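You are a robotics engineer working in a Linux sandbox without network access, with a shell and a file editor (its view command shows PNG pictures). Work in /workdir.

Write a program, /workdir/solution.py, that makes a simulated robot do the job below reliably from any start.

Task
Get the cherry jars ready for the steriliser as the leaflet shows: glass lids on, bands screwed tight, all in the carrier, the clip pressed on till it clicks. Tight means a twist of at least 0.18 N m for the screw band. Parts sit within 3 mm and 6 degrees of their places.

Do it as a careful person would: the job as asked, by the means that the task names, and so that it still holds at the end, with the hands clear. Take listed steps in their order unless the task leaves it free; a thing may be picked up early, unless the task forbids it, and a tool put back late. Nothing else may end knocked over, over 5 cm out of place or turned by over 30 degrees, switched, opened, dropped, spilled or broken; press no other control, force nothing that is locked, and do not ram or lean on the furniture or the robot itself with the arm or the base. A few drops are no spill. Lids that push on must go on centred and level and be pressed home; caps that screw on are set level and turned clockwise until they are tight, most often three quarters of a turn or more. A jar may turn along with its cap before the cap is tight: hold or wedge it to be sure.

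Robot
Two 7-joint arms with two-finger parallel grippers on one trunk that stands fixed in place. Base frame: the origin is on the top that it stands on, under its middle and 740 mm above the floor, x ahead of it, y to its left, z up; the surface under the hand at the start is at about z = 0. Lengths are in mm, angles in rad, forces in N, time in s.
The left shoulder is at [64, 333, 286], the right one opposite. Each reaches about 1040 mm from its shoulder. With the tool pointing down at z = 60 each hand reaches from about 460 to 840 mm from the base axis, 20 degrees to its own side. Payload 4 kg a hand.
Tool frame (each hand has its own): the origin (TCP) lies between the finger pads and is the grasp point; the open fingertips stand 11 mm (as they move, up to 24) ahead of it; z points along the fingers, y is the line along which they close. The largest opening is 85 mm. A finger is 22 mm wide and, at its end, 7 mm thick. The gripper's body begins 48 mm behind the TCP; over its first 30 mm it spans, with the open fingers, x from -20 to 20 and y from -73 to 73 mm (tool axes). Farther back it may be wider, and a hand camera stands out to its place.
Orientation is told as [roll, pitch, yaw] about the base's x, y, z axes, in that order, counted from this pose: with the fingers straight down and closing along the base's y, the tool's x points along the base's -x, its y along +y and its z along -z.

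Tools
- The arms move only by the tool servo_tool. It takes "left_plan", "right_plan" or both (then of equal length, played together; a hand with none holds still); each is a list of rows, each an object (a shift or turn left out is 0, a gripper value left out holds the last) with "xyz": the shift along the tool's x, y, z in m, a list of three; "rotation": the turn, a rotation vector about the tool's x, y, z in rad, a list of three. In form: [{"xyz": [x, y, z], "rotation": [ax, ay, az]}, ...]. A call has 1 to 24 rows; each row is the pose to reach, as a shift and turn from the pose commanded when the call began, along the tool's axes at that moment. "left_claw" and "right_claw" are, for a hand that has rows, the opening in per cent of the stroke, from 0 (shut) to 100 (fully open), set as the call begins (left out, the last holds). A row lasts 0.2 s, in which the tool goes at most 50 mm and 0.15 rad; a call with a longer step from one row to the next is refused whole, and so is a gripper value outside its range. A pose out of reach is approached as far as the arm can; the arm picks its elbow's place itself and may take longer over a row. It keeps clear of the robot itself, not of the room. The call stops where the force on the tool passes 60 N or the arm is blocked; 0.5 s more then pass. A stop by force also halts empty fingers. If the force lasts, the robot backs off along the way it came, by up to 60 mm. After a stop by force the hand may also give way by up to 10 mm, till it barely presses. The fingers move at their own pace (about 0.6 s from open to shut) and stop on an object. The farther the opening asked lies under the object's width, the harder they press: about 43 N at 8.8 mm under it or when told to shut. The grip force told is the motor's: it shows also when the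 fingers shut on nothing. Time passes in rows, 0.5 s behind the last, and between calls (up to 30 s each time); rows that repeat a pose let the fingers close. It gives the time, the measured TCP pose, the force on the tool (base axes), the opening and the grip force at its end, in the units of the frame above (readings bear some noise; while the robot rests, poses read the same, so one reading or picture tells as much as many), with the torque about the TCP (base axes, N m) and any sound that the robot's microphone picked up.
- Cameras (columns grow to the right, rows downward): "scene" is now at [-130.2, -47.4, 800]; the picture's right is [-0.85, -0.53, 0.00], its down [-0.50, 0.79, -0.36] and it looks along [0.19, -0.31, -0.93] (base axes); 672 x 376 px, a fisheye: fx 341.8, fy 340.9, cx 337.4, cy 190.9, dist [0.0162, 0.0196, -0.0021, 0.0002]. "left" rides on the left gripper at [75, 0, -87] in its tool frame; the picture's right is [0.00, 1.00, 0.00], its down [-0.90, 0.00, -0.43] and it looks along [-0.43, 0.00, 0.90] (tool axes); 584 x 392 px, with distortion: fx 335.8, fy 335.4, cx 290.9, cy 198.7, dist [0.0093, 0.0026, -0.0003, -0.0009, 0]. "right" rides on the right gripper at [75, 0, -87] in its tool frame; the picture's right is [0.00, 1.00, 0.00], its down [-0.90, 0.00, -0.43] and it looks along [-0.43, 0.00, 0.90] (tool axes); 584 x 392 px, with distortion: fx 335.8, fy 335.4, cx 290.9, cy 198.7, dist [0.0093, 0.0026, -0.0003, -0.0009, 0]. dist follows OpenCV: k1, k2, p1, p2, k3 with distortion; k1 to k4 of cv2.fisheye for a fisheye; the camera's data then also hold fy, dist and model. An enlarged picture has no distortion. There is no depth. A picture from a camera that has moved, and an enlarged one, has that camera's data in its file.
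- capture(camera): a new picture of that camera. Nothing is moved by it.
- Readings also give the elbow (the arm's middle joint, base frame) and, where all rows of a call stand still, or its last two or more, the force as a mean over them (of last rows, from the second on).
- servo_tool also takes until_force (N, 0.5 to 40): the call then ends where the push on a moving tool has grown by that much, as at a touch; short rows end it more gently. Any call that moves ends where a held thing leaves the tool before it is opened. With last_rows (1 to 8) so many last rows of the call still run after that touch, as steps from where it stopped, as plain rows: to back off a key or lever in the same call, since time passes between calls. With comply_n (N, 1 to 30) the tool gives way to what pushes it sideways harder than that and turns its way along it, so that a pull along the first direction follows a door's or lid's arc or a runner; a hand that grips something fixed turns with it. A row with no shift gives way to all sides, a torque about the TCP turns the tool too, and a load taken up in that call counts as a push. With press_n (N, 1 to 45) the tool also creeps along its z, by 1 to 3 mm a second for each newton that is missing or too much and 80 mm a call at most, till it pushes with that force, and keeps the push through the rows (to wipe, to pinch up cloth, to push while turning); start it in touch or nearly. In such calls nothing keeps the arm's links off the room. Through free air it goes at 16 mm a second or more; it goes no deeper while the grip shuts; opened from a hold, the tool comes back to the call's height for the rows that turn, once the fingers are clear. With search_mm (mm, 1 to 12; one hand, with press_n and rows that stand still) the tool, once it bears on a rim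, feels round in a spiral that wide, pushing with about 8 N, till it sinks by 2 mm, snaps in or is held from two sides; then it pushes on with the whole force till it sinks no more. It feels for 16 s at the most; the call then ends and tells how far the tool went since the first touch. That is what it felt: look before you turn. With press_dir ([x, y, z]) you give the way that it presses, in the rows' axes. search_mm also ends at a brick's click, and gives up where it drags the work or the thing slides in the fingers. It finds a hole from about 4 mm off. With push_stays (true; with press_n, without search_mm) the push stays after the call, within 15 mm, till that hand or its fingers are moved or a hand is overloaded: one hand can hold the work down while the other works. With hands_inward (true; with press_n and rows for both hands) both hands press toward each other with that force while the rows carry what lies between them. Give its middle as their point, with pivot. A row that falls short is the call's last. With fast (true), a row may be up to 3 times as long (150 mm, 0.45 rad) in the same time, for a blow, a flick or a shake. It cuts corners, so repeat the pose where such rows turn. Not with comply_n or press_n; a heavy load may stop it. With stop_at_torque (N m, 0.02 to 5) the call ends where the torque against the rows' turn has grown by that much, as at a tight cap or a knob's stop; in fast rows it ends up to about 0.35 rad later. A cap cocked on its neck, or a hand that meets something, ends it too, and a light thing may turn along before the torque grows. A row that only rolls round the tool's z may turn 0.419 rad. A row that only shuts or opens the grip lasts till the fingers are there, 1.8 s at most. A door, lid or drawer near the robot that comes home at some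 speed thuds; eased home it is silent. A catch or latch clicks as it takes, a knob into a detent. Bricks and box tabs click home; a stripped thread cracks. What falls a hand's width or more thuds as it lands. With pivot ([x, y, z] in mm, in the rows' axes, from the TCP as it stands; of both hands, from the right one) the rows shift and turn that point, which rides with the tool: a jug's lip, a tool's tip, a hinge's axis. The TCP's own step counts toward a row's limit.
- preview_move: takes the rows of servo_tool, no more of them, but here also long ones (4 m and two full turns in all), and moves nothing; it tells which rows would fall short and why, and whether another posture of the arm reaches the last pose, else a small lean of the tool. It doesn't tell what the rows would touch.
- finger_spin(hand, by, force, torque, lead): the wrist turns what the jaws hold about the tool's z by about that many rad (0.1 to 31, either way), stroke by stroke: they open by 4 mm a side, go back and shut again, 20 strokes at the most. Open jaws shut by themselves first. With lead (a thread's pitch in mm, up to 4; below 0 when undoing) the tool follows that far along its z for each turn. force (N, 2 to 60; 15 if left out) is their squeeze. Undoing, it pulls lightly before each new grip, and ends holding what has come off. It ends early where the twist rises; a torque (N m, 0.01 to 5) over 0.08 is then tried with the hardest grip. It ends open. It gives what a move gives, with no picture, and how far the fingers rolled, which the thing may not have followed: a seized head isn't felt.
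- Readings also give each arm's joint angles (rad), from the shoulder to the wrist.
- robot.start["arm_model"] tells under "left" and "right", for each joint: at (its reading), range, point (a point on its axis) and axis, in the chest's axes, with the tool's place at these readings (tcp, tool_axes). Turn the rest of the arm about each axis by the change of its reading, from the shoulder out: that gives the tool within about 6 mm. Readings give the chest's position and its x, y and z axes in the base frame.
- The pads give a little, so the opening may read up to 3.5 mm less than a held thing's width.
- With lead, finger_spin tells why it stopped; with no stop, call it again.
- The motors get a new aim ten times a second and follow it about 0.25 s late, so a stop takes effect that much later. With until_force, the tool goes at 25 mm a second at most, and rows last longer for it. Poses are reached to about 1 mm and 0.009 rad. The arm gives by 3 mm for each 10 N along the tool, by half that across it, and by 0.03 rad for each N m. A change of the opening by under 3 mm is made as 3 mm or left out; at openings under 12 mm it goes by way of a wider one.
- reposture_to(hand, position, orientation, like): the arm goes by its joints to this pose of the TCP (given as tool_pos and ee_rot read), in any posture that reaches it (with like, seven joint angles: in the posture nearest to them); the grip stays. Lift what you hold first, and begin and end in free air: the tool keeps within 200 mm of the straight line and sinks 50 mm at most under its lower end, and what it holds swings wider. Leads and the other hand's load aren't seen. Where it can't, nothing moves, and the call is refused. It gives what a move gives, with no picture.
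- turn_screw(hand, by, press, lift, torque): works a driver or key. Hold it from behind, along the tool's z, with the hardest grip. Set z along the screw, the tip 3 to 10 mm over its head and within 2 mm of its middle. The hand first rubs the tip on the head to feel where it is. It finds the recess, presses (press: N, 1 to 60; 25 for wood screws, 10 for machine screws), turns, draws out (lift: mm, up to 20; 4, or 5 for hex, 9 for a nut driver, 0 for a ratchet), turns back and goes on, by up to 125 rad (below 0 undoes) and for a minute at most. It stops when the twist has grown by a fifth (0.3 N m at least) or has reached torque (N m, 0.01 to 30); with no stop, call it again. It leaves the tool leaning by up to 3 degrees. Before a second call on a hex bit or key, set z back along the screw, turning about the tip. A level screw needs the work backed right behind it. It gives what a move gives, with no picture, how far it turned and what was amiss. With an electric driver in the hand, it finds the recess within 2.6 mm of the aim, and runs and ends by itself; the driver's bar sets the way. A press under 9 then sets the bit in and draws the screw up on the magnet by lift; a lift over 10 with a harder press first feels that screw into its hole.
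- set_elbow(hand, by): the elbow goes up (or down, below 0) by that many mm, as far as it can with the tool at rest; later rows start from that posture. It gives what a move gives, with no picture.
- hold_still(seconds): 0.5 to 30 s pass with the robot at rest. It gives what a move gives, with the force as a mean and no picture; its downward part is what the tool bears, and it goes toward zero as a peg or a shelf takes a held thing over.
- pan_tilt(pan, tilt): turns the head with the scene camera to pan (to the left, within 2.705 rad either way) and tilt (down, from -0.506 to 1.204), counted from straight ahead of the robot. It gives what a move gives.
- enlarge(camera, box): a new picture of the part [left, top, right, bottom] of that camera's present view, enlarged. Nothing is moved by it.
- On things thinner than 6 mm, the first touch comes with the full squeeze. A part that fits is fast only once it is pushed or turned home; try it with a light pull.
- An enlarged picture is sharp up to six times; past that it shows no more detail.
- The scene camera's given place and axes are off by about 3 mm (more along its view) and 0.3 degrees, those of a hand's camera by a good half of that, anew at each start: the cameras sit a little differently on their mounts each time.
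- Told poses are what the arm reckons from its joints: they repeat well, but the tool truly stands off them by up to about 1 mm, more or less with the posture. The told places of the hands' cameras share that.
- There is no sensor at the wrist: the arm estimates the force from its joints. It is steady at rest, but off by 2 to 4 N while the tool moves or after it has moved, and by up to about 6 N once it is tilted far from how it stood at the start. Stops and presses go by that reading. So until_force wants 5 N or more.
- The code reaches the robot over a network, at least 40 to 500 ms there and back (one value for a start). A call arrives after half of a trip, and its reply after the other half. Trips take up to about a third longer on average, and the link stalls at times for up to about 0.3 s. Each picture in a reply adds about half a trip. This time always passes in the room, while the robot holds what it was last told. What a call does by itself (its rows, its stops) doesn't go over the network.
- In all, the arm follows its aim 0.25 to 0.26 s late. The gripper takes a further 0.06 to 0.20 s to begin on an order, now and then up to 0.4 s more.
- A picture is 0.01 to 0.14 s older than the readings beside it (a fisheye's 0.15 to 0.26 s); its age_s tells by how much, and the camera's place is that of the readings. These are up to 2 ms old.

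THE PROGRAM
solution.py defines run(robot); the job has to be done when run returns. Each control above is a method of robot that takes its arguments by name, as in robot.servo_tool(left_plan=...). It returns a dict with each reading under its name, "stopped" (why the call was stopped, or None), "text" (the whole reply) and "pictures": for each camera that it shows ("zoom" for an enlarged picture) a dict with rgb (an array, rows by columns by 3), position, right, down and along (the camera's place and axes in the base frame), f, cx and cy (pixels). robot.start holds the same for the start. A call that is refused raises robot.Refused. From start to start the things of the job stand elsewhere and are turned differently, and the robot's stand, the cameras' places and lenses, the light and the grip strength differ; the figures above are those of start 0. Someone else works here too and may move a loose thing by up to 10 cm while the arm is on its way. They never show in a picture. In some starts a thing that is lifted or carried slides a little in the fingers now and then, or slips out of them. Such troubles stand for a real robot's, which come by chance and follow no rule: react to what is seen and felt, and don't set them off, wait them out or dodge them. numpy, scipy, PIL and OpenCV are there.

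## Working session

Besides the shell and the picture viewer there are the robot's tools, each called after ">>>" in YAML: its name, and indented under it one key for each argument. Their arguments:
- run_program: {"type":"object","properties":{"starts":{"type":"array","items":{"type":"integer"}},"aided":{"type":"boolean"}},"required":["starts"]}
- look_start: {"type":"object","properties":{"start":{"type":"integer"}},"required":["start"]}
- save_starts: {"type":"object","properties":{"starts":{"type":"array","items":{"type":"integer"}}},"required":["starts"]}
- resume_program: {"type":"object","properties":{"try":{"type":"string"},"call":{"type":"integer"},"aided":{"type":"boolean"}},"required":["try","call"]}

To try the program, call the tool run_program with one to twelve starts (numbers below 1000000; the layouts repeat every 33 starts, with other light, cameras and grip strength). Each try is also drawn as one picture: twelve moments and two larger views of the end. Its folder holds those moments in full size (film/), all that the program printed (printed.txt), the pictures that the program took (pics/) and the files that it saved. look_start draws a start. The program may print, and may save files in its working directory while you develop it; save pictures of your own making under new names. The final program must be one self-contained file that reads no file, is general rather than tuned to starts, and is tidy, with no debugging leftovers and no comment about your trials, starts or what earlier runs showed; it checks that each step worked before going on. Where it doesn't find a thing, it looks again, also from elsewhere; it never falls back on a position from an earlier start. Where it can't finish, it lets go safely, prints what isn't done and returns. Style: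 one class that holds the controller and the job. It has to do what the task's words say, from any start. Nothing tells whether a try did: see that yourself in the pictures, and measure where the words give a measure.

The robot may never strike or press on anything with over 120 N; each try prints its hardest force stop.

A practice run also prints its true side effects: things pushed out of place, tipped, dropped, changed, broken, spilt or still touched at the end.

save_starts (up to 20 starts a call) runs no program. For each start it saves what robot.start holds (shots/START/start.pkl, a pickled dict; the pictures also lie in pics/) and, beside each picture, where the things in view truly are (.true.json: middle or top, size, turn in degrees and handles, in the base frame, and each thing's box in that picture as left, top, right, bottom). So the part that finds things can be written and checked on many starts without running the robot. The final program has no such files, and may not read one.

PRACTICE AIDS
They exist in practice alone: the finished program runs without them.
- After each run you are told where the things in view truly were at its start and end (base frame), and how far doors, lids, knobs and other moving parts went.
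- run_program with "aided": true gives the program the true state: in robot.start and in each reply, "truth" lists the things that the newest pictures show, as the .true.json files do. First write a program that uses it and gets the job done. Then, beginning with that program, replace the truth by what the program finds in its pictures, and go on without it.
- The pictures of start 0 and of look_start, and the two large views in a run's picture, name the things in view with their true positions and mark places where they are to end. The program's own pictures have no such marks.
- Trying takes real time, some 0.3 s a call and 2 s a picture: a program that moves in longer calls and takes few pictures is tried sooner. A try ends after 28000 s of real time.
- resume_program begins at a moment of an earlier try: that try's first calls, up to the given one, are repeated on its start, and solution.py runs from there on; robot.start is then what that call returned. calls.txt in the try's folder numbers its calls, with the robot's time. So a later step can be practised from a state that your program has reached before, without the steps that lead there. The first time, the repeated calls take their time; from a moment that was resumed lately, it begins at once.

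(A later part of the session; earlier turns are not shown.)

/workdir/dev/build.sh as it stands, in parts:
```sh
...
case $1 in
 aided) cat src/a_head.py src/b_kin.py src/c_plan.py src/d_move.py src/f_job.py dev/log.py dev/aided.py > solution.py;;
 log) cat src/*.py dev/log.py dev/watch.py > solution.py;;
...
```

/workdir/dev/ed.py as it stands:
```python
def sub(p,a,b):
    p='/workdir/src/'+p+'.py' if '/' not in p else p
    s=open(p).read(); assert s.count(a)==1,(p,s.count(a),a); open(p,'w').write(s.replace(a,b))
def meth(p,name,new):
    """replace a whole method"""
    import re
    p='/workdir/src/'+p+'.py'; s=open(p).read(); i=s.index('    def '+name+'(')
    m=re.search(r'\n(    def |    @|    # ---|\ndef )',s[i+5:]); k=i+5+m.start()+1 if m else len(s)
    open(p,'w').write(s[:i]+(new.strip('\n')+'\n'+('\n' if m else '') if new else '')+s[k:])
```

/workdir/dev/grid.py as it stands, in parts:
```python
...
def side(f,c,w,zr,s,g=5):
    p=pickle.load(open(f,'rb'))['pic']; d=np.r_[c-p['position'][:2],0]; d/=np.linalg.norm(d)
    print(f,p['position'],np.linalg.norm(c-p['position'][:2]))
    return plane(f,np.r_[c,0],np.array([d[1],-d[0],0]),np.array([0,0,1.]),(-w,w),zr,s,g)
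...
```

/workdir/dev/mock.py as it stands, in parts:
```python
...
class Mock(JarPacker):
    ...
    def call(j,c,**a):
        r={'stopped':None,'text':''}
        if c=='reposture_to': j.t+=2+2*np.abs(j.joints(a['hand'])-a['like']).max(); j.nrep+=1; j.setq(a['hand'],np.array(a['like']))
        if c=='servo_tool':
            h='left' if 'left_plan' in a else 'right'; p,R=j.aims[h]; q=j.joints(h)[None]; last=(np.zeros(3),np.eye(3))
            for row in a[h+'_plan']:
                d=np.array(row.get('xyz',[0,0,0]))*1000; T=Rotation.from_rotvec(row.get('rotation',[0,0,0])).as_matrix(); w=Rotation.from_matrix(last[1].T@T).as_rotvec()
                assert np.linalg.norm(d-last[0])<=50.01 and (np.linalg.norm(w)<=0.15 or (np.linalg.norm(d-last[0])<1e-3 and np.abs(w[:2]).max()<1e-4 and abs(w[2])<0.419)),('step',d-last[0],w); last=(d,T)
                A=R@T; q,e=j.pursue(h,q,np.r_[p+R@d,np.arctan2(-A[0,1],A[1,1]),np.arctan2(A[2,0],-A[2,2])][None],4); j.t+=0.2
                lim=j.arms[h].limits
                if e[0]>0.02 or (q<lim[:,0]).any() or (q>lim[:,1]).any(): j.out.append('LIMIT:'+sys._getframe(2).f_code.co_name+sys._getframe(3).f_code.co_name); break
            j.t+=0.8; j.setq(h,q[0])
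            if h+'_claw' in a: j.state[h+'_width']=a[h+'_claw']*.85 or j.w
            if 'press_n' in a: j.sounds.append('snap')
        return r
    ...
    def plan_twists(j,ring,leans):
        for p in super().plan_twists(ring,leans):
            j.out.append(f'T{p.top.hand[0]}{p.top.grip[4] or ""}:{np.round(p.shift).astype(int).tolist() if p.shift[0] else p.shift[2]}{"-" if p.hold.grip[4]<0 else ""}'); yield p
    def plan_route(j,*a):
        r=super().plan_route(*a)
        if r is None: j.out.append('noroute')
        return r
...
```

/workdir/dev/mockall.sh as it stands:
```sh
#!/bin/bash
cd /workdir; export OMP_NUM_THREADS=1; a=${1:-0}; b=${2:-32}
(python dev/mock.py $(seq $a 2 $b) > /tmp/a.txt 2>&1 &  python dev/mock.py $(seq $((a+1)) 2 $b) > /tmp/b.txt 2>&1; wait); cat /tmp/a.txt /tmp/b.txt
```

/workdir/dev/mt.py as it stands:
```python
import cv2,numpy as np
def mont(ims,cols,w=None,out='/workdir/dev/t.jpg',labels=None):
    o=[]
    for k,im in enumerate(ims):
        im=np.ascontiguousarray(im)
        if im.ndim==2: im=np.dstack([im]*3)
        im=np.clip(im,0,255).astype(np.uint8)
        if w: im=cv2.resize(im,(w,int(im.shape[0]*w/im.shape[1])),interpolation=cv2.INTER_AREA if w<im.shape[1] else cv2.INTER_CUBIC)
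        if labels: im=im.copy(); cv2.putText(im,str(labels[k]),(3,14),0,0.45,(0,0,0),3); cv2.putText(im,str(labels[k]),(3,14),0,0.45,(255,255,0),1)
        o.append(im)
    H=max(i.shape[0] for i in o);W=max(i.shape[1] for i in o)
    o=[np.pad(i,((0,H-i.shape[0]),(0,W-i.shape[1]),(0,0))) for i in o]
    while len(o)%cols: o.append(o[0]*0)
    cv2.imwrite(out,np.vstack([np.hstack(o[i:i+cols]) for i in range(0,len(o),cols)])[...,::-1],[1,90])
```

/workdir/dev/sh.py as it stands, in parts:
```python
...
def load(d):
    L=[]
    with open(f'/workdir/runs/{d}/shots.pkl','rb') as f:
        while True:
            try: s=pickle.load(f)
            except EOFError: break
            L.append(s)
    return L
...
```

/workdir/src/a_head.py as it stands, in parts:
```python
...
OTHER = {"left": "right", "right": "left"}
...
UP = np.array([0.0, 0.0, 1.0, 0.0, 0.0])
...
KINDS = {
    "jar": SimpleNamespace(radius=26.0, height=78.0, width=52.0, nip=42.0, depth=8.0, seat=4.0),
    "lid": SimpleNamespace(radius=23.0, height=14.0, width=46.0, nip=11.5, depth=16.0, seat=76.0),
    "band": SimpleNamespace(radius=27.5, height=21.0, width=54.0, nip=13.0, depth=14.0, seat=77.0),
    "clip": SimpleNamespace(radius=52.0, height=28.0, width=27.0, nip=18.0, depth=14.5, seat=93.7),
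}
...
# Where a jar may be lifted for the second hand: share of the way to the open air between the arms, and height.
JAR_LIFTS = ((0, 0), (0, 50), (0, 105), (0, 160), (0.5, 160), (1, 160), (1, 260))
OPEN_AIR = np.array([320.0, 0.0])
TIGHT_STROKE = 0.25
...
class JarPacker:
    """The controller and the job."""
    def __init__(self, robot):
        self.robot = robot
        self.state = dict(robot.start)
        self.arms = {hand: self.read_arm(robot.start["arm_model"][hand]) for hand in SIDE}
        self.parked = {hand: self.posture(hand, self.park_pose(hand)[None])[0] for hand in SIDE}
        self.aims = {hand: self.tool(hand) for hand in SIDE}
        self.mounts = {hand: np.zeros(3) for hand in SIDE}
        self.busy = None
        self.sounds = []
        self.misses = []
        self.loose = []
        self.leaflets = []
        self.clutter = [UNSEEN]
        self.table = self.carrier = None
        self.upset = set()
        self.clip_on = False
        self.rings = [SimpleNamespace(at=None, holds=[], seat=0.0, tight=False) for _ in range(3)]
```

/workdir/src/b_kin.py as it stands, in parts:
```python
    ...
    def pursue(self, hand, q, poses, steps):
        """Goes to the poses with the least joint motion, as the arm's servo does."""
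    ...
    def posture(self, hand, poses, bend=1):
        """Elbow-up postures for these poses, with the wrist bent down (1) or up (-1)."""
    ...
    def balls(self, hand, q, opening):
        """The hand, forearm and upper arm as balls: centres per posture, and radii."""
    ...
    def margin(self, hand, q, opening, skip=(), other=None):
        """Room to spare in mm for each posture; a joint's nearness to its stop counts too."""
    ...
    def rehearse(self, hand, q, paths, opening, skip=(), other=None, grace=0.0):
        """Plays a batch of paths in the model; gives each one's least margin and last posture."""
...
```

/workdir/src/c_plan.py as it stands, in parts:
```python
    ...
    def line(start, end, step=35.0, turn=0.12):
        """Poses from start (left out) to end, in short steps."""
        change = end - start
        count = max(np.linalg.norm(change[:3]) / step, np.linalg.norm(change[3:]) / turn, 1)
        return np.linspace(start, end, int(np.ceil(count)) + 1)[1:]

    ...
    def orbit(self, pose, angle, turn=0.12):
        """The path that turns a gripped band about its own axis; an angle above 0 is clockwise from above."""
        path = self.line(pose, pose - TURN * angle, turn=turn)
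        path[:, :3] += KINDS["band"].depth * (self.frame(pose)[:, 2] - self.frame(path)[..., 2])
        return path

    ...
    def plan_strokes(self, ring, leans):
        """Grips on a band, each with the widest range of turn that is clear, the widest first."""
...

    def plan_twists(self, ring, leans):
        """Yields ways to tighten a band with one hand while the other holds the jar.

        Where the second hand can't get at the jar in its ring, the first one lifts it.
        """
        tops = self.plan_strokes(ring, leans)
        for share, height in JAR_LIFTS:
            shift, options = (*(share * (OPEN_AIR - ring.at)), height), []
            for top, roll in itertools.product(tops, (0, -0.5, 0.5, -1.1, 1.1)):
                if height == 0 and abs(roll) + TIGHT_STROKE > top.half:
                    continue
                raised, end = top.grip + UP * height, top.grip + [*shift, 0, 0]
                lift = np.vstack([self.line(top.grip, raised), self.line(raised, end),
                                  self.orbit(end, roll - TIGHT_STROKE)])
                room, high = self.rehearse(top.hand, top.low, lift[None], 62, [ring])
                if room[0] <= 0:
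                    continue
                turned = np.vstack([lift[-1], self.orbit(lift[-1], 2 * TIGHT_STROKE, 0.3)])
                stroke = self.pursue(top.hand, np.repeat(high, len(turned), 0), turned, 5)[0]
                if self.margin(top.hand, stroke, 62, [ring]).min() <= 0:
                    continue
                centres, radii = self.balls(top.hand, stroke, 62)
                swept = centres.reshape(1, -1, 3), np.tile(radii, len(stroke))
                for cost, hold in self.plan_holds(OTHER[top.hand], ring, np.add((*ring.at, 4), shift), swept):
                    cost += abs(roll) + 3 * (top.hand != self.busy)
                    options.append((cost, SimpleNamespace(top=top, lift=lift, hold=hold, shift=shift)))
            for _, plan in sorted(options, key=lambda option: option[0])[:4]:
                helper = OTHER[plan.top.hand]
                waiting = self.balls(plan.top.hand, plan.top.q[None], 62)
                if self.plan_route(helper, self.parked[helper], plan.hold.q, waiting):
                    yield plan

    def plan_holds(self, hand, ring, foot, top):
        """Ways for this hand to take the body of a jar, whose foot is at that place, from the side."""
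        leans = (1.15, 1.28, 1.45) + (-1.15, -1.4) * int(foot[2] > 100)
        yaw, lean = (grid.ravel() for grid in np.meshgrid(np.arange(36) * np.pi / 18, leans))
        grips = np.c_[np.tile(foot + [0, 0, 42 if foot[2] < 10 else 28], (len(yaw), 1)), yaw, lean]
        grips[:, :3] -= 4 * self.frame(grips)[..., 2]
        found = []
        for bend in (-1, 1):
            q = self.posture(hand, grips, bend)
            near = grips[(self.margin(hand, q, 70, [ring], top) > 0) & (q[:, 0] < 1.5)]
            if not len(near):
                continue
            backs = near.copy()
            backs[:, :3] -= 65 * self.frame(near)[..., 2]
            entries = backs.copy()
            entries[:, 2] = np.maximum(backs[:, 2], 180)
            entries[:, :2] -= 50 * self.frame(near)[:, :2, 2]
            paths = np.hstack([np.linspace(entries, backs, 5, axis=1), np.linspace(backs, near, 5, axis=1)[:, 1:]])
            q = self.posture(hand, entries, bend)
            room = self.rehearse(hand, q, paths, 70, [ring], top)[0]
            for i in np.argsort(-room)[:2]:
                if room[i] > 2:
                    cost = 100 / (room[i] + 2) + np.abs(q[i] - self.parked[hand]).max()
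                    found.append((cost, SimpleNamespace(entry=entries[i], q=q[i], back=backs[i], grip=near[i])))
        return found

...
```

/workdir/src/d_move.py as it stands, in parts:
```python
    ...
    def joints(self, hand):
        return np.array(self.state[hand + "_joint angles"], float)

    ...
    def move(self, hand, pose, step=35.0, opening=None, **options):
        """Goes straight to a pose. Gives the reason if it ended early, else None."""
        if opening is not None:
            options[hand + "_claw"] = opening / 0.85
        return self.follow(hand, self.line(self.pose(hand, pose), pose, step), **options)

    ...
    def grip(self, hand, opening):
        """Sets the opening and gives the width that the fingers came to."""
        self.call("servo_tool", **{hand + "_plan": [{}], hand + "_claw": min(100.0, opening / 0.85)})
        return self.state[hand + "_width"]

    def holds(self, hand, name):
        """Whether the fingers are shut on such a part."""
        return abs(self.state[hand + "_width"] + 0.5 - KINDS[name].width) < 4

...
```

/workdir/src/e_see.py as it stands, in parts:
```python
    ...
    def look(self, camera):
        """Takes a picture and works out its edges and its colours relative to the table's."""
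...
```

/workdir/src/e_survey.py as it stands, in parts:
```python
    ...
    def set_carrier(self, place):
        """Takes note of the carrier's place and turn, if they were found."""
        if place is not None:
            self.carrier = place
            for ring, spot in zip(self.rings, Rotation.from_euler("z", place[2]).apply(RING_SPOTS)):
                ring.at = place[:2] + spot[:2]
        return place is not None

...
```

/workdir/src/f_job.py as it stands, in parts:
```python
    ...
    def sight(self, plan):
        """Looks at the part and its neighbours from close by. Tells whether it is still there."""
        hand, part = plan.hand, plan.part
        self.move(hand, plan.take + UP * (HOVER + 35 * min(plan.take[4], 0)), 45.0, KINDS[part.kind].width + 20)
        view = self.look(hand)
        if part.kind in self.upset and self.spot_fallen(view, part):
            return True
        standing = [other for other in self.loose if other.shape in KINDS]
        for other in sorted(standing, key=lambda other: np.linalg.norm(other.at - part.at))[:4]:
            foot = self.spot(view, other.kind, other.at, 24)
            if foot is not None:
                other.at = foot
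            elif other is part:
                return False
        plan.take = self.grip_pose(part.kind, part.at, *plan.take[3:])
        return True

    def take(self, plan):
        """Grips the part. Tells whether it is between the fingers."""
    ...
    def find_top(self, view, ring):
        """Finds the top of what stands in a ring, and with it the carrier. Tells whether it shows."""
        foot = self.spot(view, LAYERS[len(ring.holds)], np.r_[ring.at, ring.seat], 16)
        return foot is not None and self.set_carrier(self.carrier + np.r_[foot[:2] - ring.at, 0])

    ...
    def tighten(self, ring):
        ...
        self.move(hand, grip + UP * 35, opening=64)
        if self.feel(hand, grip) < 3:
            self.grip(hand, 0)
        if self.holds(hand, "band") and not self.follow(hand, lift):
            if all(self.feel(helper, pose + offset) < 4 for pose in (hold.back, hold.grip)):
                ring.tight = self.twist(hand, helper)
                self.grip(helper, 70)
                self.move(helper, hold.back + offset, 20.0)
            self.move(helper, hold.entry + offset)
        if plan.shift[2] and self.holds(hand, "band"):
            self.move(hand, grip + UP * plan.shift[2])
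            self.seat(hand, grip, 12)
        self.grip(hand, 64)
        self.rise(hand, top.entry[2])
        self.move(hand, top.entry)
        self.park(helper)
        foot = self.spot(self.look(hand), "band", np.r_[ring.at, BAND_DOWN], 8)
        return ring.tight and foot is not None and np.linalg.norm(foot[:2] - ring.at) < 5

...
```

```bash
cd /workdir && awk '{printf "%s:%s:%s\n", $1,$2,substr($4,1,4)}' runs/041_start316/calls.txt | awk -F: '$1>=317 && $1<=335 || $1>=400 && $1<=430 || $1>=505 && $1<=525' | tr '\n' ' '; python - <<'E'
import sys; sys.path.insert(0,'/workdir/dev')
from mt import mont
import cv2,json
ns=['301_right','359_right','370_right','452_right','544_right','637_right']
mont([cv2.imread(f'/workdir/runs/041_start316/pics/{n}.png')[...,::-1].copy() for n in ns],3,584,labels=ns)
for n in ns: d=json.load(open(f'/workdir/runs/041_start316/pics/{n}.json')); print(n,d['position'],d['right'],d['along'])
E
grep -E "tighten" runs/037_start250/log.txt | head -32 | cut -c1-230
```

```text
317:750.4:repo 318:754.7:repo 319:758.8:repo 320:762.8:repo 321:764.6:repo 322:764.9:prev 323:765.2:capt 324:766.7:serv 325:767.9:serv 326:769.8:serv 327:770.8:serv 328:772.1:serv 329:773.1:serv 330:775.7:repo 331:779.7:repo 332:783.6:repo 333:787.6:repo 334:787.9:capt 335:789.3:serv 400:953.0:repo 401:957.1:repo 402:961.1:repo 403:961.4:prev 404:961.7:capt 405:963.6:serv 406:965.6:serv 407:966.6:serv 408:967.8:serv 409:969.2:serv 410:976.6:repo 411:980.6:repo 412:984.7:repo 413:986.5:repo 414:986.8:prev 415:987.1:capt 416:988.6:serv 417:989.8:serv 418:991.5:serv 419:992.5:serv 420:993.7:serv 421:994.7:serv 422:997.4:repo 423:1001.5:repo 424:1005.5:repo 425:1009.4:repo 426:1009.7:capt 427:1011.1:serv 428:1015.2:repo 429:1019.2:repo 430:1020.6:serv 505:1211.6:repo 506:1211.9:prev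 507:1212.2:capt 508:1213.9:serv 509:1215.1:serv 510:1217.0:serv 511:1218.0:serv 512:1219.2:serv 513:1220.2:serv 514:1223.0:repo 515:1227.1:repo 516:1231.0:repo 517:1235.0:repo 518:1235.3:capt 519:1236.9:serv 520:1241.0:repo 521:1245.0:repo 522:1246.2:serv 523:1246.5:capt 524:1247.0:capt 525:1250.3:pan_ 301_right [260.7, 124.0, 285.7] [-0.4177, -0.9086, 0.0034] [-0.3938, 0.1777, -0.9018]
359_right [258.2, 125.0, 285.4] [-0.4149, -0.9098, -0.0035] [-0.3904, 0.1816, -0.9025]
370_right [259.1, 125.8, 285.9] [-0.4107, -0.9118, 0.003] [-0.3951, 0.1749, -0.9018]
452_right [260.1, 125.5, 286.1] [-0.4147, -0.91, -0.0022] [-0.3912, 0.1805, -0.9024]
544_right [259.5, 125.9, 285.8] [-0.416, -0.9093, -0.0035] [-0.3887, 0.1813, -0.9034]
637_right [259.5, 125.5, 285.1] [-0.4173, -0.9088, -0.005] [-0.3892, 0.1836, -0.9027]
665 1526s swing<travel<send<tighten R 0 {} [191.8, 156.7, 199.8] [-0.002, -0.002, 2.709] F [1.8, 0.0, -1.5] Tz -0.1 -0.2 w 64.4 q3 0.005 
666 swing<travel<tighten<screw reposture_to REFUSED it found no way there; nothing moved
667 swing<travel<tighten<screw reposture_to REFUSED it found no way there; nothing moved
668 swing<travel<tighten<screw reposture_to REFUSED it found no way there; nothing moved
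669 1536s swing<travel<send<tighten R 0 {} [191.6, 157.0, 199.7] [0.005, -0.002, -0.436] F [1.4, 1.4, -1.0] Tz -0.06 -0.2 w 64.4 q3 -0.07 
670 1538s swing<travel<tighten<screw L 0 {} [282.2, 487.0, 423.1] [0.126, -0.298, -1.836] F [2.0, -1.7, 0.2] Tz -0.28 -0.09 w 85.1 q3 -0.028 
671 1542s swing<travel<tighten<screw L 0 {} [320.0, 108.2, 320.2] [0.002, -1.147, -1.569] F [0.8, -1.5, -1.4] Tz -0.32 -0.07 w 85.1 q3 -0.009 
672 reachable<tighten<screw preview_move {} ['every row is in reach']
673 look<tighten<screw PIC right
674 1543s grip<tighten<screw L 1 {'left_claw': 82.4} [320.1, 108.9, 320.3] [0.002, -1.148, -1.572] F [0.5, -1.9, -0.8] Tz -0.3 -0.08 w 69.9 q3 -0.009 
675 1544s tighten<screw R 2 {'right_claw': 75.3} [191.6, 157.2, 133.0] [0.004, -0.002, -0.436] F [2.2, 0.7, -1.5] Tz -0.05 -0.27 w 64.4 q3 -0.042 
676 1546s feel<tighten<screw R 6 {'until_force': 8} [191.1, 156.8, 97.6] [0.004, -0.002, -0.436] F [0.1, 0.3, -0.3] Tz -0.2 -0.3 w 64.4 q3 -0.047 
677 1548s grip<tighten<screw R 1 {'right_claw': 0.0} [191.5, 156.8, 97.8] [0.002, -0.002, -0.436] F [0.1, 0.5, -0.2] Tz -0.21 -0.29 w 54.7 q3 -0.047 
678 1553s tighten<screw R 22 {} [319.8, 0.6, 357.5] [-0.005, -0.002, -1.28] F [2.1, 1.1, -4.1] Tz -0.09 -0.29 w 54.7 q3 0.119 
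679 1555s feel<tighten L 8 {'until_force': 8} [319.3, 63.1, 320.2] [0.002, -1.149, -1.574] F [2.5, -0.6, -1.3] Tz -0.52 -0.07 w 69.9 q3 -0.082 
680 1558s feel<tighten L 11 {'until_force': 8} [319.8, 3.9, 293.2] [0.0, -1.149, -1.573] F [1.9, -1.4, -1.7] Tz -0.41 -0.07 w 69.9 q3 -0.176 
681 1560s grip<twist<tighten<screw L 1 {'left_claw': 0.0} [319.9, 3.9, 293.2] [0.0, -1.149, -1.573] F [1.8, -1.3, -1.7] Tz -0.37 -0.12 w 51.5 q3 -0.176 
682 1561s roll<twist<tighten R 1 {} [319.6, 0.6, 357.7] [-0.005, -0.002, -1.311] F [2.0, 0.3, -5.0] Tz 0.08 -0.55 w 54.7 q3 0.122 
683 1562s roll<twist<tighten R 1 {} [319.4, 0.7, 357.7] [-0.005, -0.002, -1.353] F [2.0, 0.2, -5.0] Tz 0.23 -0.7 w 54.7 q3 0.127 
684 1562s roll<twist<tighten R 1 {} [319.3, 0.7, 357.5] [-0.005, -0.004, -1.388] F [2.3, -0.4, -5.0] Tz 0.25 -0.83 w 54.7 q3 0.131 
685 1563s roll<twist<tighten R 1 {} [319.3, 1.0, 357.6] [-0.005, -0.004, -1.419] F [2.6, -0.3, -5.1] Tz 0.41 -1.0 w 54.7 q3 0.134 
686 1564s roll<twist<tighten R 1 {} [319.5, 0.9, 357.8] [0.0, -0.001, -1.463] F [2.0, 0.0, -4.3] Tz 0.19 -0.9 w 54.7 q3 0.19 
687 1565s roll<twist<tighten R 1 {} [319.5, 0.9, 357.9] [-0.002, -0.002, -1.494] F [2.2, -0.3, -4.4] Tz 0.16 -0.83 w 54.5 q3 0.195 
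688 1566s roll<twist<tighten R 1 {} [319.5, 1.1, 358.0] [-0.003, -0.002, -1.534] F [2.2, -0.3, -4.4] Tz 0.12 -0.7 w 54.5 q3 0.199 
689 1566s roll<twist<tighten R 1 {} [319.8, 0.8, 358.2] [-0.003, -0.002, -1.578] F [2.5, -0.9, -3.9] Tz -0.01 -0.47 w 53.6 q3 0.206 
690 1567s roll<twist<tighten R 1 {} [319.8, 0.7, 358.2] [-0.003, -0.002, -1.599] F [2.3, -1.5, -3.6] Tz 0.0 -0.59 w 53.6 q3 0.208 
691 1568s roll<twist<tighten R 1 {} [319.4, 0.8, 358.4] [-0.003, -0.003, -1.625] F [1.6, -1.5, -2.2] Tz 0.46 -0.97 w 53.1 q3 0.209 
692 1569s roll<twist<tighten R 1 {} [320.0, 0.8, 358.3] [-0.005, -0.003, -1.651] F [0.6, -1.7, -1.7] Tz 0.7 -1.25 w 53.1 q3 0.213 
693 1570s grip<tighten<screw L 1 {'left_claw': 82.4} [319.4, 4.0, 294.0] [-0.002, -1.148, -1.566] F [0.9, -1.4, -2.0] Tz -0.31 -0.05 w 70.4 q3 -0.176 
694 1572s tighten<screw L 4 {} [320.2, 63.6, 320.0] [0.0, -1.147, -1.566] F [1.4, -2.2, -1.4] Tz -0.45 -0.03 w 70.4 q3 -0.08 
695 1572s tighten<screw L 2 {} [319.1, 109.3, 320.4] [-0.002, -1.148, -1.564] F [2.7, -2.9, -1.1] Tz -0.52 -0.02 w 70.4 q3 -0.003 
696 1576s tighten<screw R 11 {} [191.2, 157.2, 358.3] [-0.002, -0.002, -0.434] F [1.6, 0.2, -4.4] Tz -0.07 -0.33 w 53.1 q3 -0.089 
```

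View /workdir/dev/t.jpg

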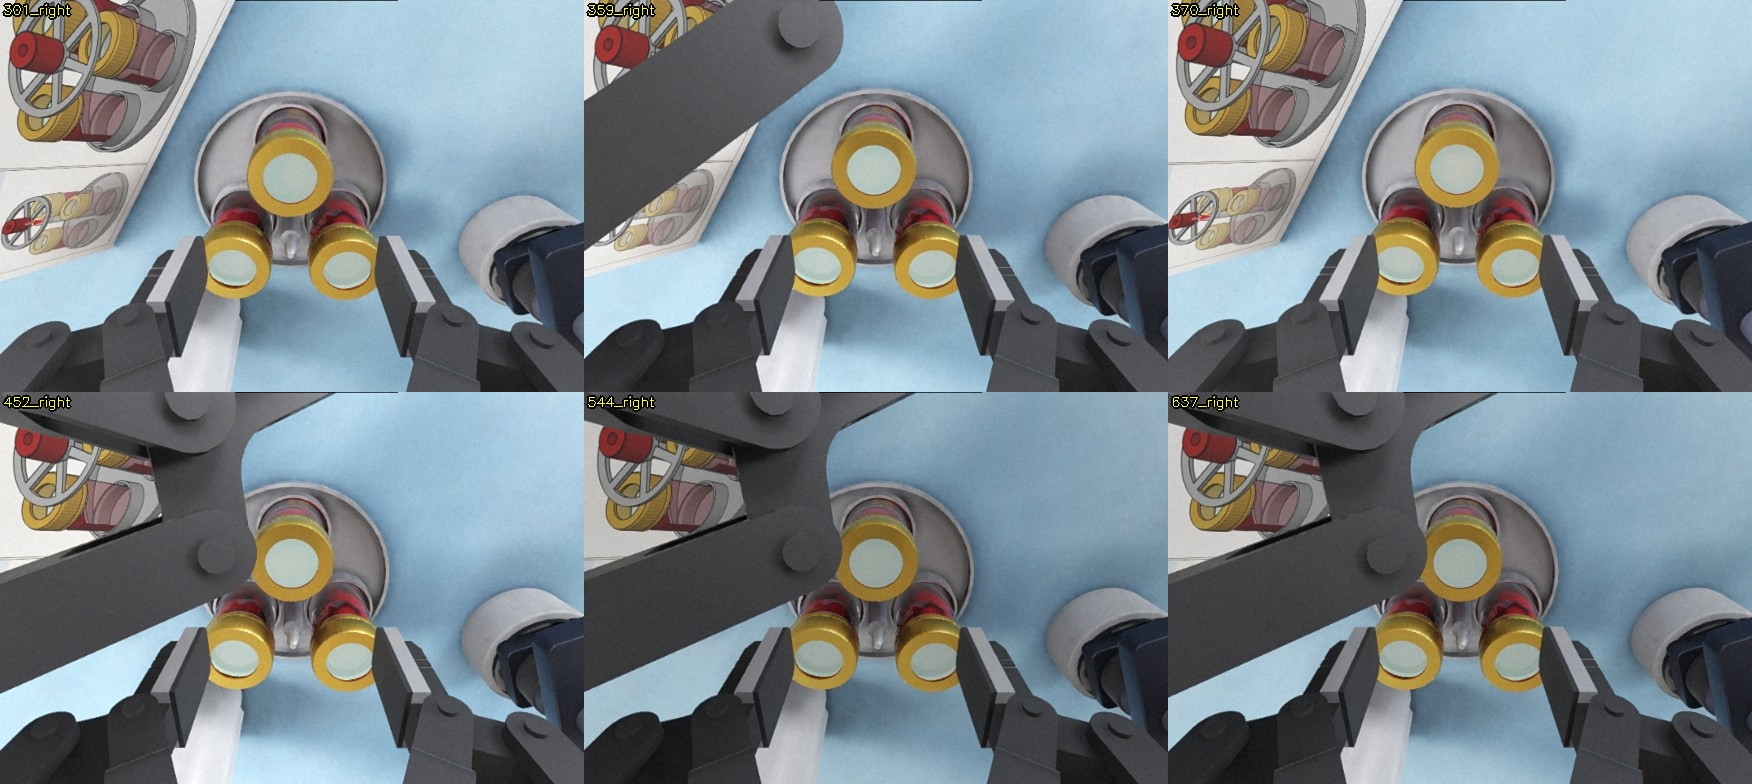

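```bash
cd /workdir && cat > /tmp/t19.py <<'E'
import sys; sys.path.insert(0,'/workdir/dev')
from mock import *
np.set_printoptions(suppress=True,linewidth=220,precision=2)
def gap(j,h,q,o,qo):
    a,ra=j.balls(h,q,62); b,rb=j.balls(o,qo,85)
    d=np.linalg.norm(a.reshape(-1,1,3)-b.reshape(1,-1,3),axis=2)-np.tile(ra,len(q))[:,None]-np.tile(rb,len(qo)); i,k=np.unravel_index(d.argmin(),d.shape)
    return f'{d.min():.0f}({i%len(ra)},{k%len(rb)})'
j=Mock(19); j.leaflets=[[-123.49, 895.7, 0.56, 235.0], [280.37, 192.92, 0.56, 215.0]]; j.clutter=[]; j.set_carrier(np.array([148,176.5,-.43]))
j.loose=[p for p in j.loose if p.kind=='clip']
for r in j.rings: r.holds=['jar','lid','band']
for r in j.rings[:int(sys.argv[1])]:
  print(r.at)
  for p in JarPacker.plan_twists(j,r,(0,)):
    t,h=p.top,p.hold; o=OTHER[t.hand]; way=np.vstack([j.line(t.entry,t.grip),p.lift])
    route=[j.parked[o]]+j.plan_route(o,j.parked[o],h.q,j.balls(t.hand,t.q[None],62)); Q=np.vstack([np.linspace(a,b,20) for a,b in zip(route,route[1:])])
    print(t.hand,f'{t.grip[3]:.2f}',np.round(p.shift),h.entry,h.q,'wait',gap(j,t.hand,t.q[None],o,h.q[None]),'route',len(route),gap(j,t.hand,t.q[None],o,Q),'pass',gap(j,t.hand,j.posture(t.hand,way),o,h.q[None]))
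E
time python /tmp/t19.py 3; grep -c REFUSED runs/0{35,36,37,40}_*/log.txt | grep -v ":0"
```

```text
[191.18 156.7 ]
right 5.85 [ 129. -157.  260.] [320.   108.62 320.19   4.71  -1.15] [-0.23  0.19  0.    2.31 -1.13  1.37 -0.63] wait 9(28,15) route 2 9(28,15) pass -10(0,15)
right 2.71 [ 129. -157.  260.] [320.   108.62 320.19   4.71  -1.15] [-0.23  0.19  0.    2.31 -1.13  1.37 -0.63] wait -25(31,16) route 2 -25(31,16) pass -28(31,16)
right 2.71 [ 129. -157.  260.] [339.8  112.27 311.78   1.4    1.28] [-0.22  0.43  0.    2.16 -1.08  1.52  2.64] wait 0(29,1) route 3 0(29,1) pass -5(31,6)
right 5.85 [ 129. -157.  260.] [338.86 106.97 320.19   4.54  -1.15] [-0.17  0.31  0.    2.13 -1.04  1.46 -0.66] wait 31(28,15) route 3 31(28,15) pass 11(0,10)
[143.56 223.79]
right 2.11 [ 176. -224.  260.] [320.   108.62 320.19   4.71  -1.15] [-0.23  0.19  0.    2.31 -1.13  1.37 -0.63] wait 25(35,42) route 3 25(35,42) pass -12(12,15)
right 2.11 [ 176. -224.  260.] [339.8  112.27 311.78   1.4    1.28] [-0.22  0.43  0.    2.16 -1.08  1.52  2.64] wait 30(35,42) route 3 30(35,42) pass 19(12,3)
right 2.11 [ 176. -224.  260.] [339.8  112.27 311.78   1.4    1.28] [-0.22  0.43  0.    2.16  2.06 -1.52 -0.5 ] wait 30(35,42) route 3 29(35,42) pass 19(12,3)
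right 2.11 [ 176. -224.  260.] [320.   108.62 320.19   4.71  -1.15] [-0.23  0.19  0.    2.31 -1.13  1.37 -0.63] wait 25(35,42) route 3 25(35,42) pass -12(12,15)
[109.26 149.01]
right 0.62 [  0.  -0. 105.] [211.33 111.86 180.     2.79  -1.15] [ 0.64  0.89  0.    1.58 -0.28  1.8  -0.19] wait 29(22,43) route 3 29(22,43) pass 17(35,43)
right 3.76 [  0.  -0. 105.] [211.33 111.86 180.     2.79  -1.15] [ 0.64  0.89  0.    1.58 -0.28  1.8  -0.19] wait -8(31,43) route 3 -8(31,43) pass -9(31,43)
right 0.62 [  0.  -0. 105.] [211.33 111.86 180.     2.79  -1.15] [ 0.64  0.89  0.    1.58 -0.28  1.8  -0.19] wait 29(22,43) route 3 29(22,43) pass 17(35,43)
right 0.62 [  0.  -0. 105.] [211.33 111.86 180.     5.93   1.15] [ 0.65  0.89  0.    1.58  2.86 -1.8  -0.19] wait 29(22,43) route 3 29(22,43) pass 16(35,43)
right 0.62 [  0.  -0. 160.] [211.33 111.86 220.19   2.79  -1.15] [ 0.64  0.81  0.    1.57 -0.28  1.88 -0.21] wait 29(35,42) route 3 29(35,42) pass 17(35,43)
right 0.62 [  0.  -0. 160.] [216.23 130.15 220.19   2.97  -1.15] [ 0.52  0.78  0.    1.65 -0.32  1.82 -0.23] wait 46(35,42) route 3 46(35,42) pass 33(35,43)
right 0.62 [  0.  -0. 160.] [216.23 130.15 220.19   2.97  -1.15] [ 0.52  0.78  0.    1.65 -0.32  1.82 -0.23] wait 46(35,42) route 3 46(35,42) pass 32(8,44)
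right 3.76 [  0.  -0. 160.] [216.23 130.15 220.19   2.97  -1.15] [ 0.52  0.78  0.    1.65 -0.32  1.82 -0.23] wait 14(31,43) route 3 14(31,43) pass -0(31,43)
right 3.76 [ 211. -149.  260.] [320.   108.62 320.19   4.71  -1.15] [-0.23  0.19  0.    2.31 -1.13  1.37 -0.63] wait 53(33,16) route 3 53(33,16) pass 30(12,9)
right 3.76 [ 211. -149.  260.] [338.86 106.97 320.19   4.54  -1.15] [-0.17  0.31  0.    2.13 -1.04  1.46 -0.66] wait 69(31,44) route 3 54(33,9) pass 46(12,9)
right 3.76 [ 211. -149.  260.] [320.   108.62 320.19   4.71  -1.15] [-0.23  0.19  0.    2.31 -1.13  1.37 -0.63] wait 53(33,16) route 3 53(33,16) pass 30(12,9)
right 3.76 [ 211. -149.  260.] [338.86 106.97 320.19   4.54  -1.15] [-0.17  0.31  0.    2.13 -1.04  1.46 -0.66] wait 69(31,44) route 3 54(33,9) pass 46(12,9)
runs/035_start184/log.txt:3
runs/036_start217/log.txt:3
runs/036_start227/log.txt:1
runs/037_start250/log.txt:72
real	0m9.567s
user	0m8.968s
sys	0m0.756s
```

```bash
cd /workdir && python - <<'E'
import sys; sys.path.insert(0,'dev')
from ed import *
sub('a_head','''JAR_LIFTS = ((0, 0), (0, 50), (0, 105), (0, 160), (0.5, 160), (1, 160), (1, 260))''',
'''JAR_LIFTS = ((0, 0), (0, 50), (0, 105), (0, 160), (0.5, 160), (1, 160), (1.4, 200), (1, 260), (1.4, 260), (1.2, 320))''')
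sub('b_kin','''self.rings = [SimpleNamespace(at=None, holds=[], seat=0.0, tight=False) for _ in range(3)]''','''self.rings = [SimpleNamespace(at=None, holds=[], seat=0.0, tight=False, tried=[]) for _ in range(3)]''') if 'self.rings = [' in open('src/b_kin.py').read() else sub('a_head','''seat=0.0, tight=False)''','''seat=0.0, tight=False, tried=[])''')
meth('c_plan','plan_twists','''    def plan_twists(self, ring, leans):
        """Yields ways to tighten a band with one hand while the other holds the jar.

        Where the second hand can't get at the jar in its ring, the first one lifts it.
        A lift that has failed twice comes last.
        """
        tops = self.plan_strokes(ring, leans)
        for share, height in sorted(JAR_LIFTS, key=lambda choice: ring.tried.count(choice) // 2):
            shift, options = (*(share * (OPEN_AIR - ring.at)), height), []
            for top, roll in itertools.product(tops, (0, -0.5, 0.5, -1.1, 1.1)):
                if height == 0 and abs(roll) + TIGHT_STROKE > top.half:
                    continue
                raised, end = top.grip + UP * height, top.grip + [*shift, 0, 0]
                lift = np.vstack([self.line(top.grip, raised), self.line(raised, end),
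                                  self.orbit(end, roll - TIGHT_STROKE)])
                room, high = self.rehearse(top.hand, top.low, lift[None], 62, [ring])
                if room[0] <= 0:
                    continue
                turned = np.vstack([lift[-1], self.orbit(lift[-1], 2 * TIGHT_STROKE, 0.3)])
                stroke = self.pursue(top.hand, np.repeat(high, len(turned), 0), turned, 5)[0]
                if self.margin(top.hand, stroke, 62, [ring]).min() <= 0:
                    continue
                way = self.posture(top.hand, np.vstack([self.line(top.grip, top.entry), lift]))
                twisting, passing = self.swept(top.hand, stroke, lift[:0]), self.swept(top.hand, way, lift)
                for cost, hold in self.plan_holds(OTHER[top.hand], ring, shift, twisting, passing):
                    options.append(SimpleNamespace(cost=cost + abs(roll) + 3 * (top.hand != self.busy), top=top,
                                                   lift=lift, hold=hold, shift=shift, choice=(share, height)))
            for plan in sorted(options, key=lambda plan: plan.cost)[:4]:
                helper = OTHER[plan.top.hand]
                waiting = self.balls(plan.top.hand, plan.top.q[None], 62)
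                if self.plan_route(helper, self.parked[helper], plan.hold.q, waiting):
                    yield plan

    def swept(self, hand, q, loaded):
        """The balls of an arm in all these postures, and of the jar that hangs from it at the loaded poses."""
        centres, radii = self.balls(hand, q, 62)
        return (np.vstack([*centres, loaded[:, :3] - [0, 0, 65]])[None],
                np.r_[np.tile(radii, len(q)), np.full(len(loaded), 40)])
''')
sub('c_plan','''    def plan_holds(self, hand, ring, foot, top):
        """Ways for this hand to take the body of a jar, whose foot is at that place, from the side."""
''','''    def plan_holds(self, hand, ring, shift, twisting, passing):
        """Ways for this hand to take the body of a jar, which is shifted so far from its ring, from the side.

        It waits clear of where the other arm passes, and grips clear of where that twists.
        """
        foot = np.add((*ring.at, KINDS["jar"].seat), shift)
''')
sub('c_plan','self.margin(hand, q, 70, [ring], top)','self.margin(hand, q, 70, [ring], twisting)')
sub('c_plan','''            room = self.rehearse(hand, q, paths, 70, [ring], top)[0]
''','''            room = np.minimum(self.rehearse(hand, q, paths, 70, [ring], twisting)[0],
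                              self.margin(hand, q, 85, [ring], (passing[0], passing[1] + 5)))
''')
sub('f_job','''        else:
            return False
        if not self.find_top(self.look(hand), ring):
''','''        else:
            return False
        ring.tried.append(plan.choice)
        if not self.find_top(self.look(hand), ring):
''')
sub('f_job','''            self.move(hand, grip + UP * plan.shift[2])
''','''            self.move(hand, grip + [*plan.shift, 0, 0])
            self.move(hand, grip + UP * plan.shift[2])
''')
E
time python /tmp/t19.py 3
```

```text
[191.18 156.7 ]
right 5.85 [ 129. -157.  260.] [358.99 107.13 311.78   1.22   1.28] [-0.14  0.53  0.    1.96 -1.01  1.62  2.57] wait 56(28,6) route 3 56(28,6) pass 33(0,3)
right 5.85 [ 129. -157.  260.] [358.99 107.13 311.78   1.22   1.28] [-0.14  0.53  0.    1.95  2.13 -1.62 -0.57] wait 56(28,6) route 3 56(28,6) pass 33(0,3)
right 2.71 [ 129. -157.  260.] [358.99 107.13 311.78   1.22   1.28] [-0.14  0.53  0.    1.96 -1.01  1.62  2.57] wait 19(29,0) route 3 19(29,0) pass 20(29,0)
right 2.71 [ 129. -157.  260.] [358.99 107.13 311.78   1.22   1.28] [-0.14  0.53  0.    1.96 -1.01  1.62  2.57] wait 19(29,0) route 3 19(29,0) pass 20(29,0)
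right 2.71 [ 180. -219.  260.] [428.53  36.05 311.78   1.05   1.28] [ 0.07  0.72  0.    1.55 -1.05  1.71  2.37] wait 68(35,42) route 3 68(35,42) pass 44(12,3)
right 2.71 [ 180. -219.  260.] [428.53  36.05 311.78   1.05   1.28] [ 0.07  0.72  0.    1.55 -1.05  1.71  2.37] wait 68(35,42) route 3 68(35,42) pass 44(12,3)
right 5.85 [ 180. -219.  260.] [428.53  36.05 311.78   1.05   1.28] [ 0.07  0.72  0.    1.55 -1.05  1.71  2.37] wait 54(33,44) route 3 54(33,44) pass 44(0,3)
right 2.71 [ 180. -219.  260.] [410.52  44.45 311.78   1.22   1.28] [ 0.01  0.6   0.    1.79 -1.13  1.57  2.45] wait 72(29,6) route 3 72(29,6) pass 31(12,3)
right 2.71 [ 155. -188.  320.] [404.83  70.97 360.31   1.05   1.45] [-0.02  0.69  0.    1.63 -1.1   1.87  2.42] wait 80(35,42) route 3 80(35,42) pass 53(12,3)
right 2.71 [ 155. -188.  320.] [404.83  70.97 360.31   1.05   1.45] [-0.02  0.69  0.    1.63 -1.1   1.87  2.42] wait 80(35,42) route 3 80(35,42) pass 53(12,3)
right 5.85 [ 155. -188.  320.] [404.83  70.97 360.31   1.05   1.45] [-0.02  0.69  0.    1.63 -1.1   1.87  2.42] wait 59(33,44) route 3 59(33,44) pass 53(0,3)
right 2.71 [ 155. -188.  320.] [386.17  79.67 360.31   1.22   1.45] [-0.09  0.58  0.    1.86 -1.15  1.75  2.51] wait 54(31,6) route 3 54(31,6) pass 41(29,6)
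[143.56 223.79]
right 2.11 [ 176. -224.  260.] [358.99 107.13 311.78   1.22   1.28] [-0.14  0.53  0.    1.96 -1.01  1.62  2.57] wait 28(26,44) route 3 28(26,44) pass 15(25,44)
right 2.11 [ 176. -224.  260.] [358.99 107.13 311.78   1.22   1.28] [-0.14  0.53  0.    1.95  2.13 -1.62 -0.57] wait 28(26,44) route 3 28(35,42) pass 15(25,44)
right 2.11 [ 176. -224.  260.] [357.15 102.07 320.19   1.22   1.15] [-0.1   0.43  0.    1.93 -0.97  1.56  2.45] wait 17(35,42) route 3 17(35,42) pass 11(26,43)
right 2.11 [ 176. -224.  260.] [357.15 102.07 320.19   1.22   1.15] [-0.1   0.43  0.    1.93  2.17 -1.56 -0.69] wait 17(35,42) route 3 17(35,42) pass 11(26,43)
right 2.11 [ 212. -269.  320.] [395.4   65.44 363.73   4.36  -1.4 ] [-0.05  0.56  0.    1.82 -1.16  1.72 -0.7 ] wait 23(35,42) route 3 23(35,42) pass 11(35,43)
right 2.11 [ 212. -269.  320.] [395.4   65.44 363.73   4.36  -1.4 ] [-0.05  0.56  0.    1.82 -1.16  1.72 -0.7 ] wait 23(35,42) route 3 23(35,42) pass 11(35,43)
right 2.11 [ 212. -269.  320.] [395.4   65.44 363.73   4.36  -1.4 ] [-0.05  0.56  0.    1.82 -1.16  1.72 -0.7 ] wait 23(35,42) route 3 23(35,42) pass 11(35,43)
right 2.11 [ 212. -269.  320.] [395.4   65.44 363.73   4.36  -1.4 ] [-0.05  0.56  0.    1.82 -1.16  1.72 -0.7 ] wait 23(35,42) route 3 23(35,42) pass 11(35,43)
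[109.26 149.01]
right 0.62 [  0.  -0. 105.] [211.33 111.86 180.     2.79  -1.15] [ 0.64  0.89  0.    1.58 -0.28  1.8  -0.19] wait 29(22,43) route 3 29(22,43) pass 17(35,43)
right 0.62 [  0.  -0. 105.] [211.33 111.86 180.     2.79  -1.15] [ 0.64  0.89  0.    1.58 -0.28  1.8  -0.19] wait 29(22,43) route 3 29(22,43) pass 17(35,43)
right 0.62 [  0.  -0. 105.] [211.33 111.86 180.     5.93   1.15] [ 0.65  0.89  0.    1.58  2.86 -1.8  -0.19] wait 29(22,43) route 3 29(22,43) pass 16(35,43)
right 0.62 [  0.  -0. 105.] [211.33 111.86 180.     5.93   1.15] [ 0.65  0.89  0.    1.58  2.86 -1.8  -0.19] wait 29(22,43) route 3 29(22,43) pass 16(35,43)
right 0.62 [  0.  -0. 160.] [216.23 130.15 220.19   2.97  -1.15] [ 0.52  0.78  0.    1.65 -0.32  1.82 -0.23] wait 46(35,42) route 3 46(35,42) pass 33(35,43)
right 0.62 [  0.  -0. 160.] [216.23 130.15 220.19   2.97  -1.15] [ 0.52  0.78  0.    1.65 -0.32  1.82 -0.23] wait 46(35,42) route 3 46(35,42) pass 32(8,44)
right 0.62 [  0.  -0. 160.] [211.33 111.86 220.19   2.79  -1.15] [ 0.64  0.81  0.    1.57 -0.28  1.88 -0.21] wait 29(35,42) route 3 29(35,42) pass 17(35,43)
right 0.62 [  0.  -0. 160.] [216.23 130.15 220.19   6.11   1.15] [ 0.52  0.78  0.    1.65  2.82 -1.82 -0.23] wait 46(35,42) route 3 46(35,42) pass 33(35,43)
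right 3.76 [ 211. -149.  260.] [338.86 106.97 320.19   4.54  -1.15] [-0.17  0.31  0.    2.13 -1.04  1.46 -0.66] wait 69(31,44) route 3 54(33,9) pass 46(12,9)
right 3.76 [ 211. -149.  260.] [338.86 106.97 320.19   4.54  -1.15] [-0.17  0.31  0.    2.13 -1.04  1.46 -0.66] wait 69(31,44) route 3 54(33,9) pass 46(12,9)
right 3.76 [ 211. -149.  260.] [339.8  112.27 311.78   1.4    1.28] [-0.22  0.43  0.    2.16 -1.08  1.52  2.64] wait 69(31,44) route 3 69(31,44) pass 53(12,3)
right 3.76 [ 211. -149.  260.] [338.86 106.97 320.19   4.54  -1.15] [-0.17  0.31  0.    2.12  2.1  -1.46  2.48] wait 69(31,44) route 3 69(31,44) pass 46(12,9)
right 3.76 [ 295. -209.  260.] [404.29  54.4  311.78   1.57   1.28] [-0.06  0.44  0.    2.15 -1.36  1.36  2.57] wait 64(31,44) route 3 64(31,44) pass 38(12,3)
right 3.76 [ 295. -209.  260.] [404.29  49.02 320.19   4.71  -1.15] [-0.01  0.33  0.    2.09 -1.28  1.26 -0.76] wait 64(31,44) route 3 64(31,44) pass 30(12,9)
right 3.76 [ 295. -209.  260.] [404.29  54.4  311.78   1.57   1.28] [-0.06  0.44  0.    2.14  1.78 -1.36 -0.57] wait 64(31,44) route 3 64(31,44) pass 38(12,3)
right 3.76 [ 295. -209.  260.] [404.29  54.4  311.78   1.57   1.28] [-0.06  0.44  0.    2.15 -1.36  1.36  2.57] wait 64(31,44) route 3 64(31,44) pass 38(12,3)
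right 3.76 [ 253. -179.  320.] [402.55  81.21 360.31   1.22   1.45] [-0.09  0.61  0.    1.81 -1.16  1.76  2.48] wait 62(31,44) route 3 62(31,44) pass 62(31,44)
right 3.76 [ 253. -179.  320.] [402.55  81.21 360.31   1.22   1.45] [-0.09  0.61  0.    1.81 -1.16  1.76  2.48] wait 62(31,44) route 3 62(31,44) pass 62(31,44)
right 3.76 [ 253. -179.  320.] [382.66  86.54 360.31   1.4    1.45] [-0.16  0.5   0.    2.04 -1.23  1.66  2.57] wait 66(31,44) route 3 66(31,44) pass 63(12,3)
right 3.76 [ 253. -179.  320.] [402.55  81.21 360.31   1.22   1.45] [-0.09  0.61  0.    1.81 -1.16  1.76  2.48] wait 62(31,44) route 3 62(31,44) pass 62(31,44)
real	0m17.351s
user	0m16.270s
sys	0m1.280s
```

```bash
cd /workdir && python - <<'E'
import sys; sys.path.insert(0,'dev')
from ed import *
sub('f_job','''            self.move(helper, hold.entry + offset)
        if plan.shift[2] and self.holds(hand, "band"):
            self.move(hand, grip + [*plan.shift, 0, 0])
''','''            self.move(helper, hold.entry + offset)
            if plan.shift[2]:
                self.move(hand, grip + [*plan.shift, 0, 0])
        if plan.shift[2] and self.holds(hand, "band"):
''')
sub('a_head','(1, 160), (1.4, 200), (1, 260)','(1, 160), (1, 260)')
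sub('/workdir/dev/mock.py','''                lim=j.arms[h].limits
''','''                lim=j.arms[h].limits; o=OTHER[h]; (ca,ra),(cb,rb)=j.balls(h,q,j.state[h+'_width']),j.balls(o,j.joints(o)[None],j.state[o+'_width'])
                g=(np.linalg.norm(ca[0][:,None]-cb[0],axis=2)-ra[:,None]-rb).min()
                if g<2: j.out.append(f'HANDS{g:.0f}')
''')
E
cp /tmp/a.txt /tmp/a0.txt; cp /tmp/b.txt /tmp/b0.txt; bash dev/mockall.sh 0 65 > /tmp/new.txt; python - <<'E'
import re
old={l.split()[0]:l for f in('/tmp/a0.txt','/tmp/b0.txt') for l in open(f)}
for l in open('/tmp/new.txt'):
    k=l.split()[0]; T=lambda s:re.findall(r'T[lr][-0-9.]*:(?:\[.*?\]|\d+)-?',s)
    if k not in old or T(l)!=T(old[k]) or re.search('HANDS|LIMIT|SURVEY|Not fin',l): print(k,T(old.get(k,'')),'->',T(l),re.findall('HANDS\S*|LIMIT\S*|SURVEY\S*|Not fin.*|cpu\d+',l))
E
```

```text
4 ['Tr:105-', 'Tr:105-', 'Tl:0'] -> ['Tr:160-', 'Tr:105-', 'Tl:0'] ['cpu9']
52 ['Tr:[152, -133, 260]-', 'Tr:[145, -215, 260]-', 'Tr:160-'] -> ['Tr:[152, -133, 260]', 'Tr0.17:[145, -215, 260]', 'Tr:[219, -180, 260]'] ['cpu24']
60 ['Tl:0', 'Tl:50', 'Tl:105-'] -> ['Tl:0', 'Tl:105-', 'Tl:105-'] ['cpu12']
19 ['Tr:105-', 'Tr:[129, -156, 260]-', 'Tr:[176, -223, 260]-'] -> ['Tr:105-', 'Tr:[129, -156, 260]', 'Tr:[176, -223, 260]'] ['cpu13']
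37 ['Tl:0', 'Tr:105-', 'Tr:105-'] -> ['Tl:0', 'Tr:160-', 'Tr:105-'] ['cpu9']<stdin>:5: SyntaxWarning: invalid escape sequence '\S'
```

```bash
cd /workdir && timeout 570 bash dev/mockall.sh 66 150 > /tmp/new2.txt; cat /tmp/a.txt /tmp/b.txt | wc -l; cat /tmp/a.txt /tmp/b.txt | grep -E -A1 "HANDS|LIMIT|SURVEY|Not fin|AIMFAIL|Error" | cut -c1-260
```

```text
86
Not finished: a jar could not be found, reached or seated. Left to do: 1 jar(s) to put in place, 3 lid(s) to put in place, 3 band(s) to put in place, 1 clip(s) to put in place, 3 band(s) to tighten, the clip to press on.
126 jL jL+0.2 ~jR ~jR ~jR ~jR ~jR ~jR ~jR ~jR ~jR ~jR ~jR ~jR ~jR ~jR ~jR ~jR ~jR ~jR ~jR ~jR ~jR ~jR ~jR ~jR ~jR ~jR ~jR ~jR | 668s cpu31
```

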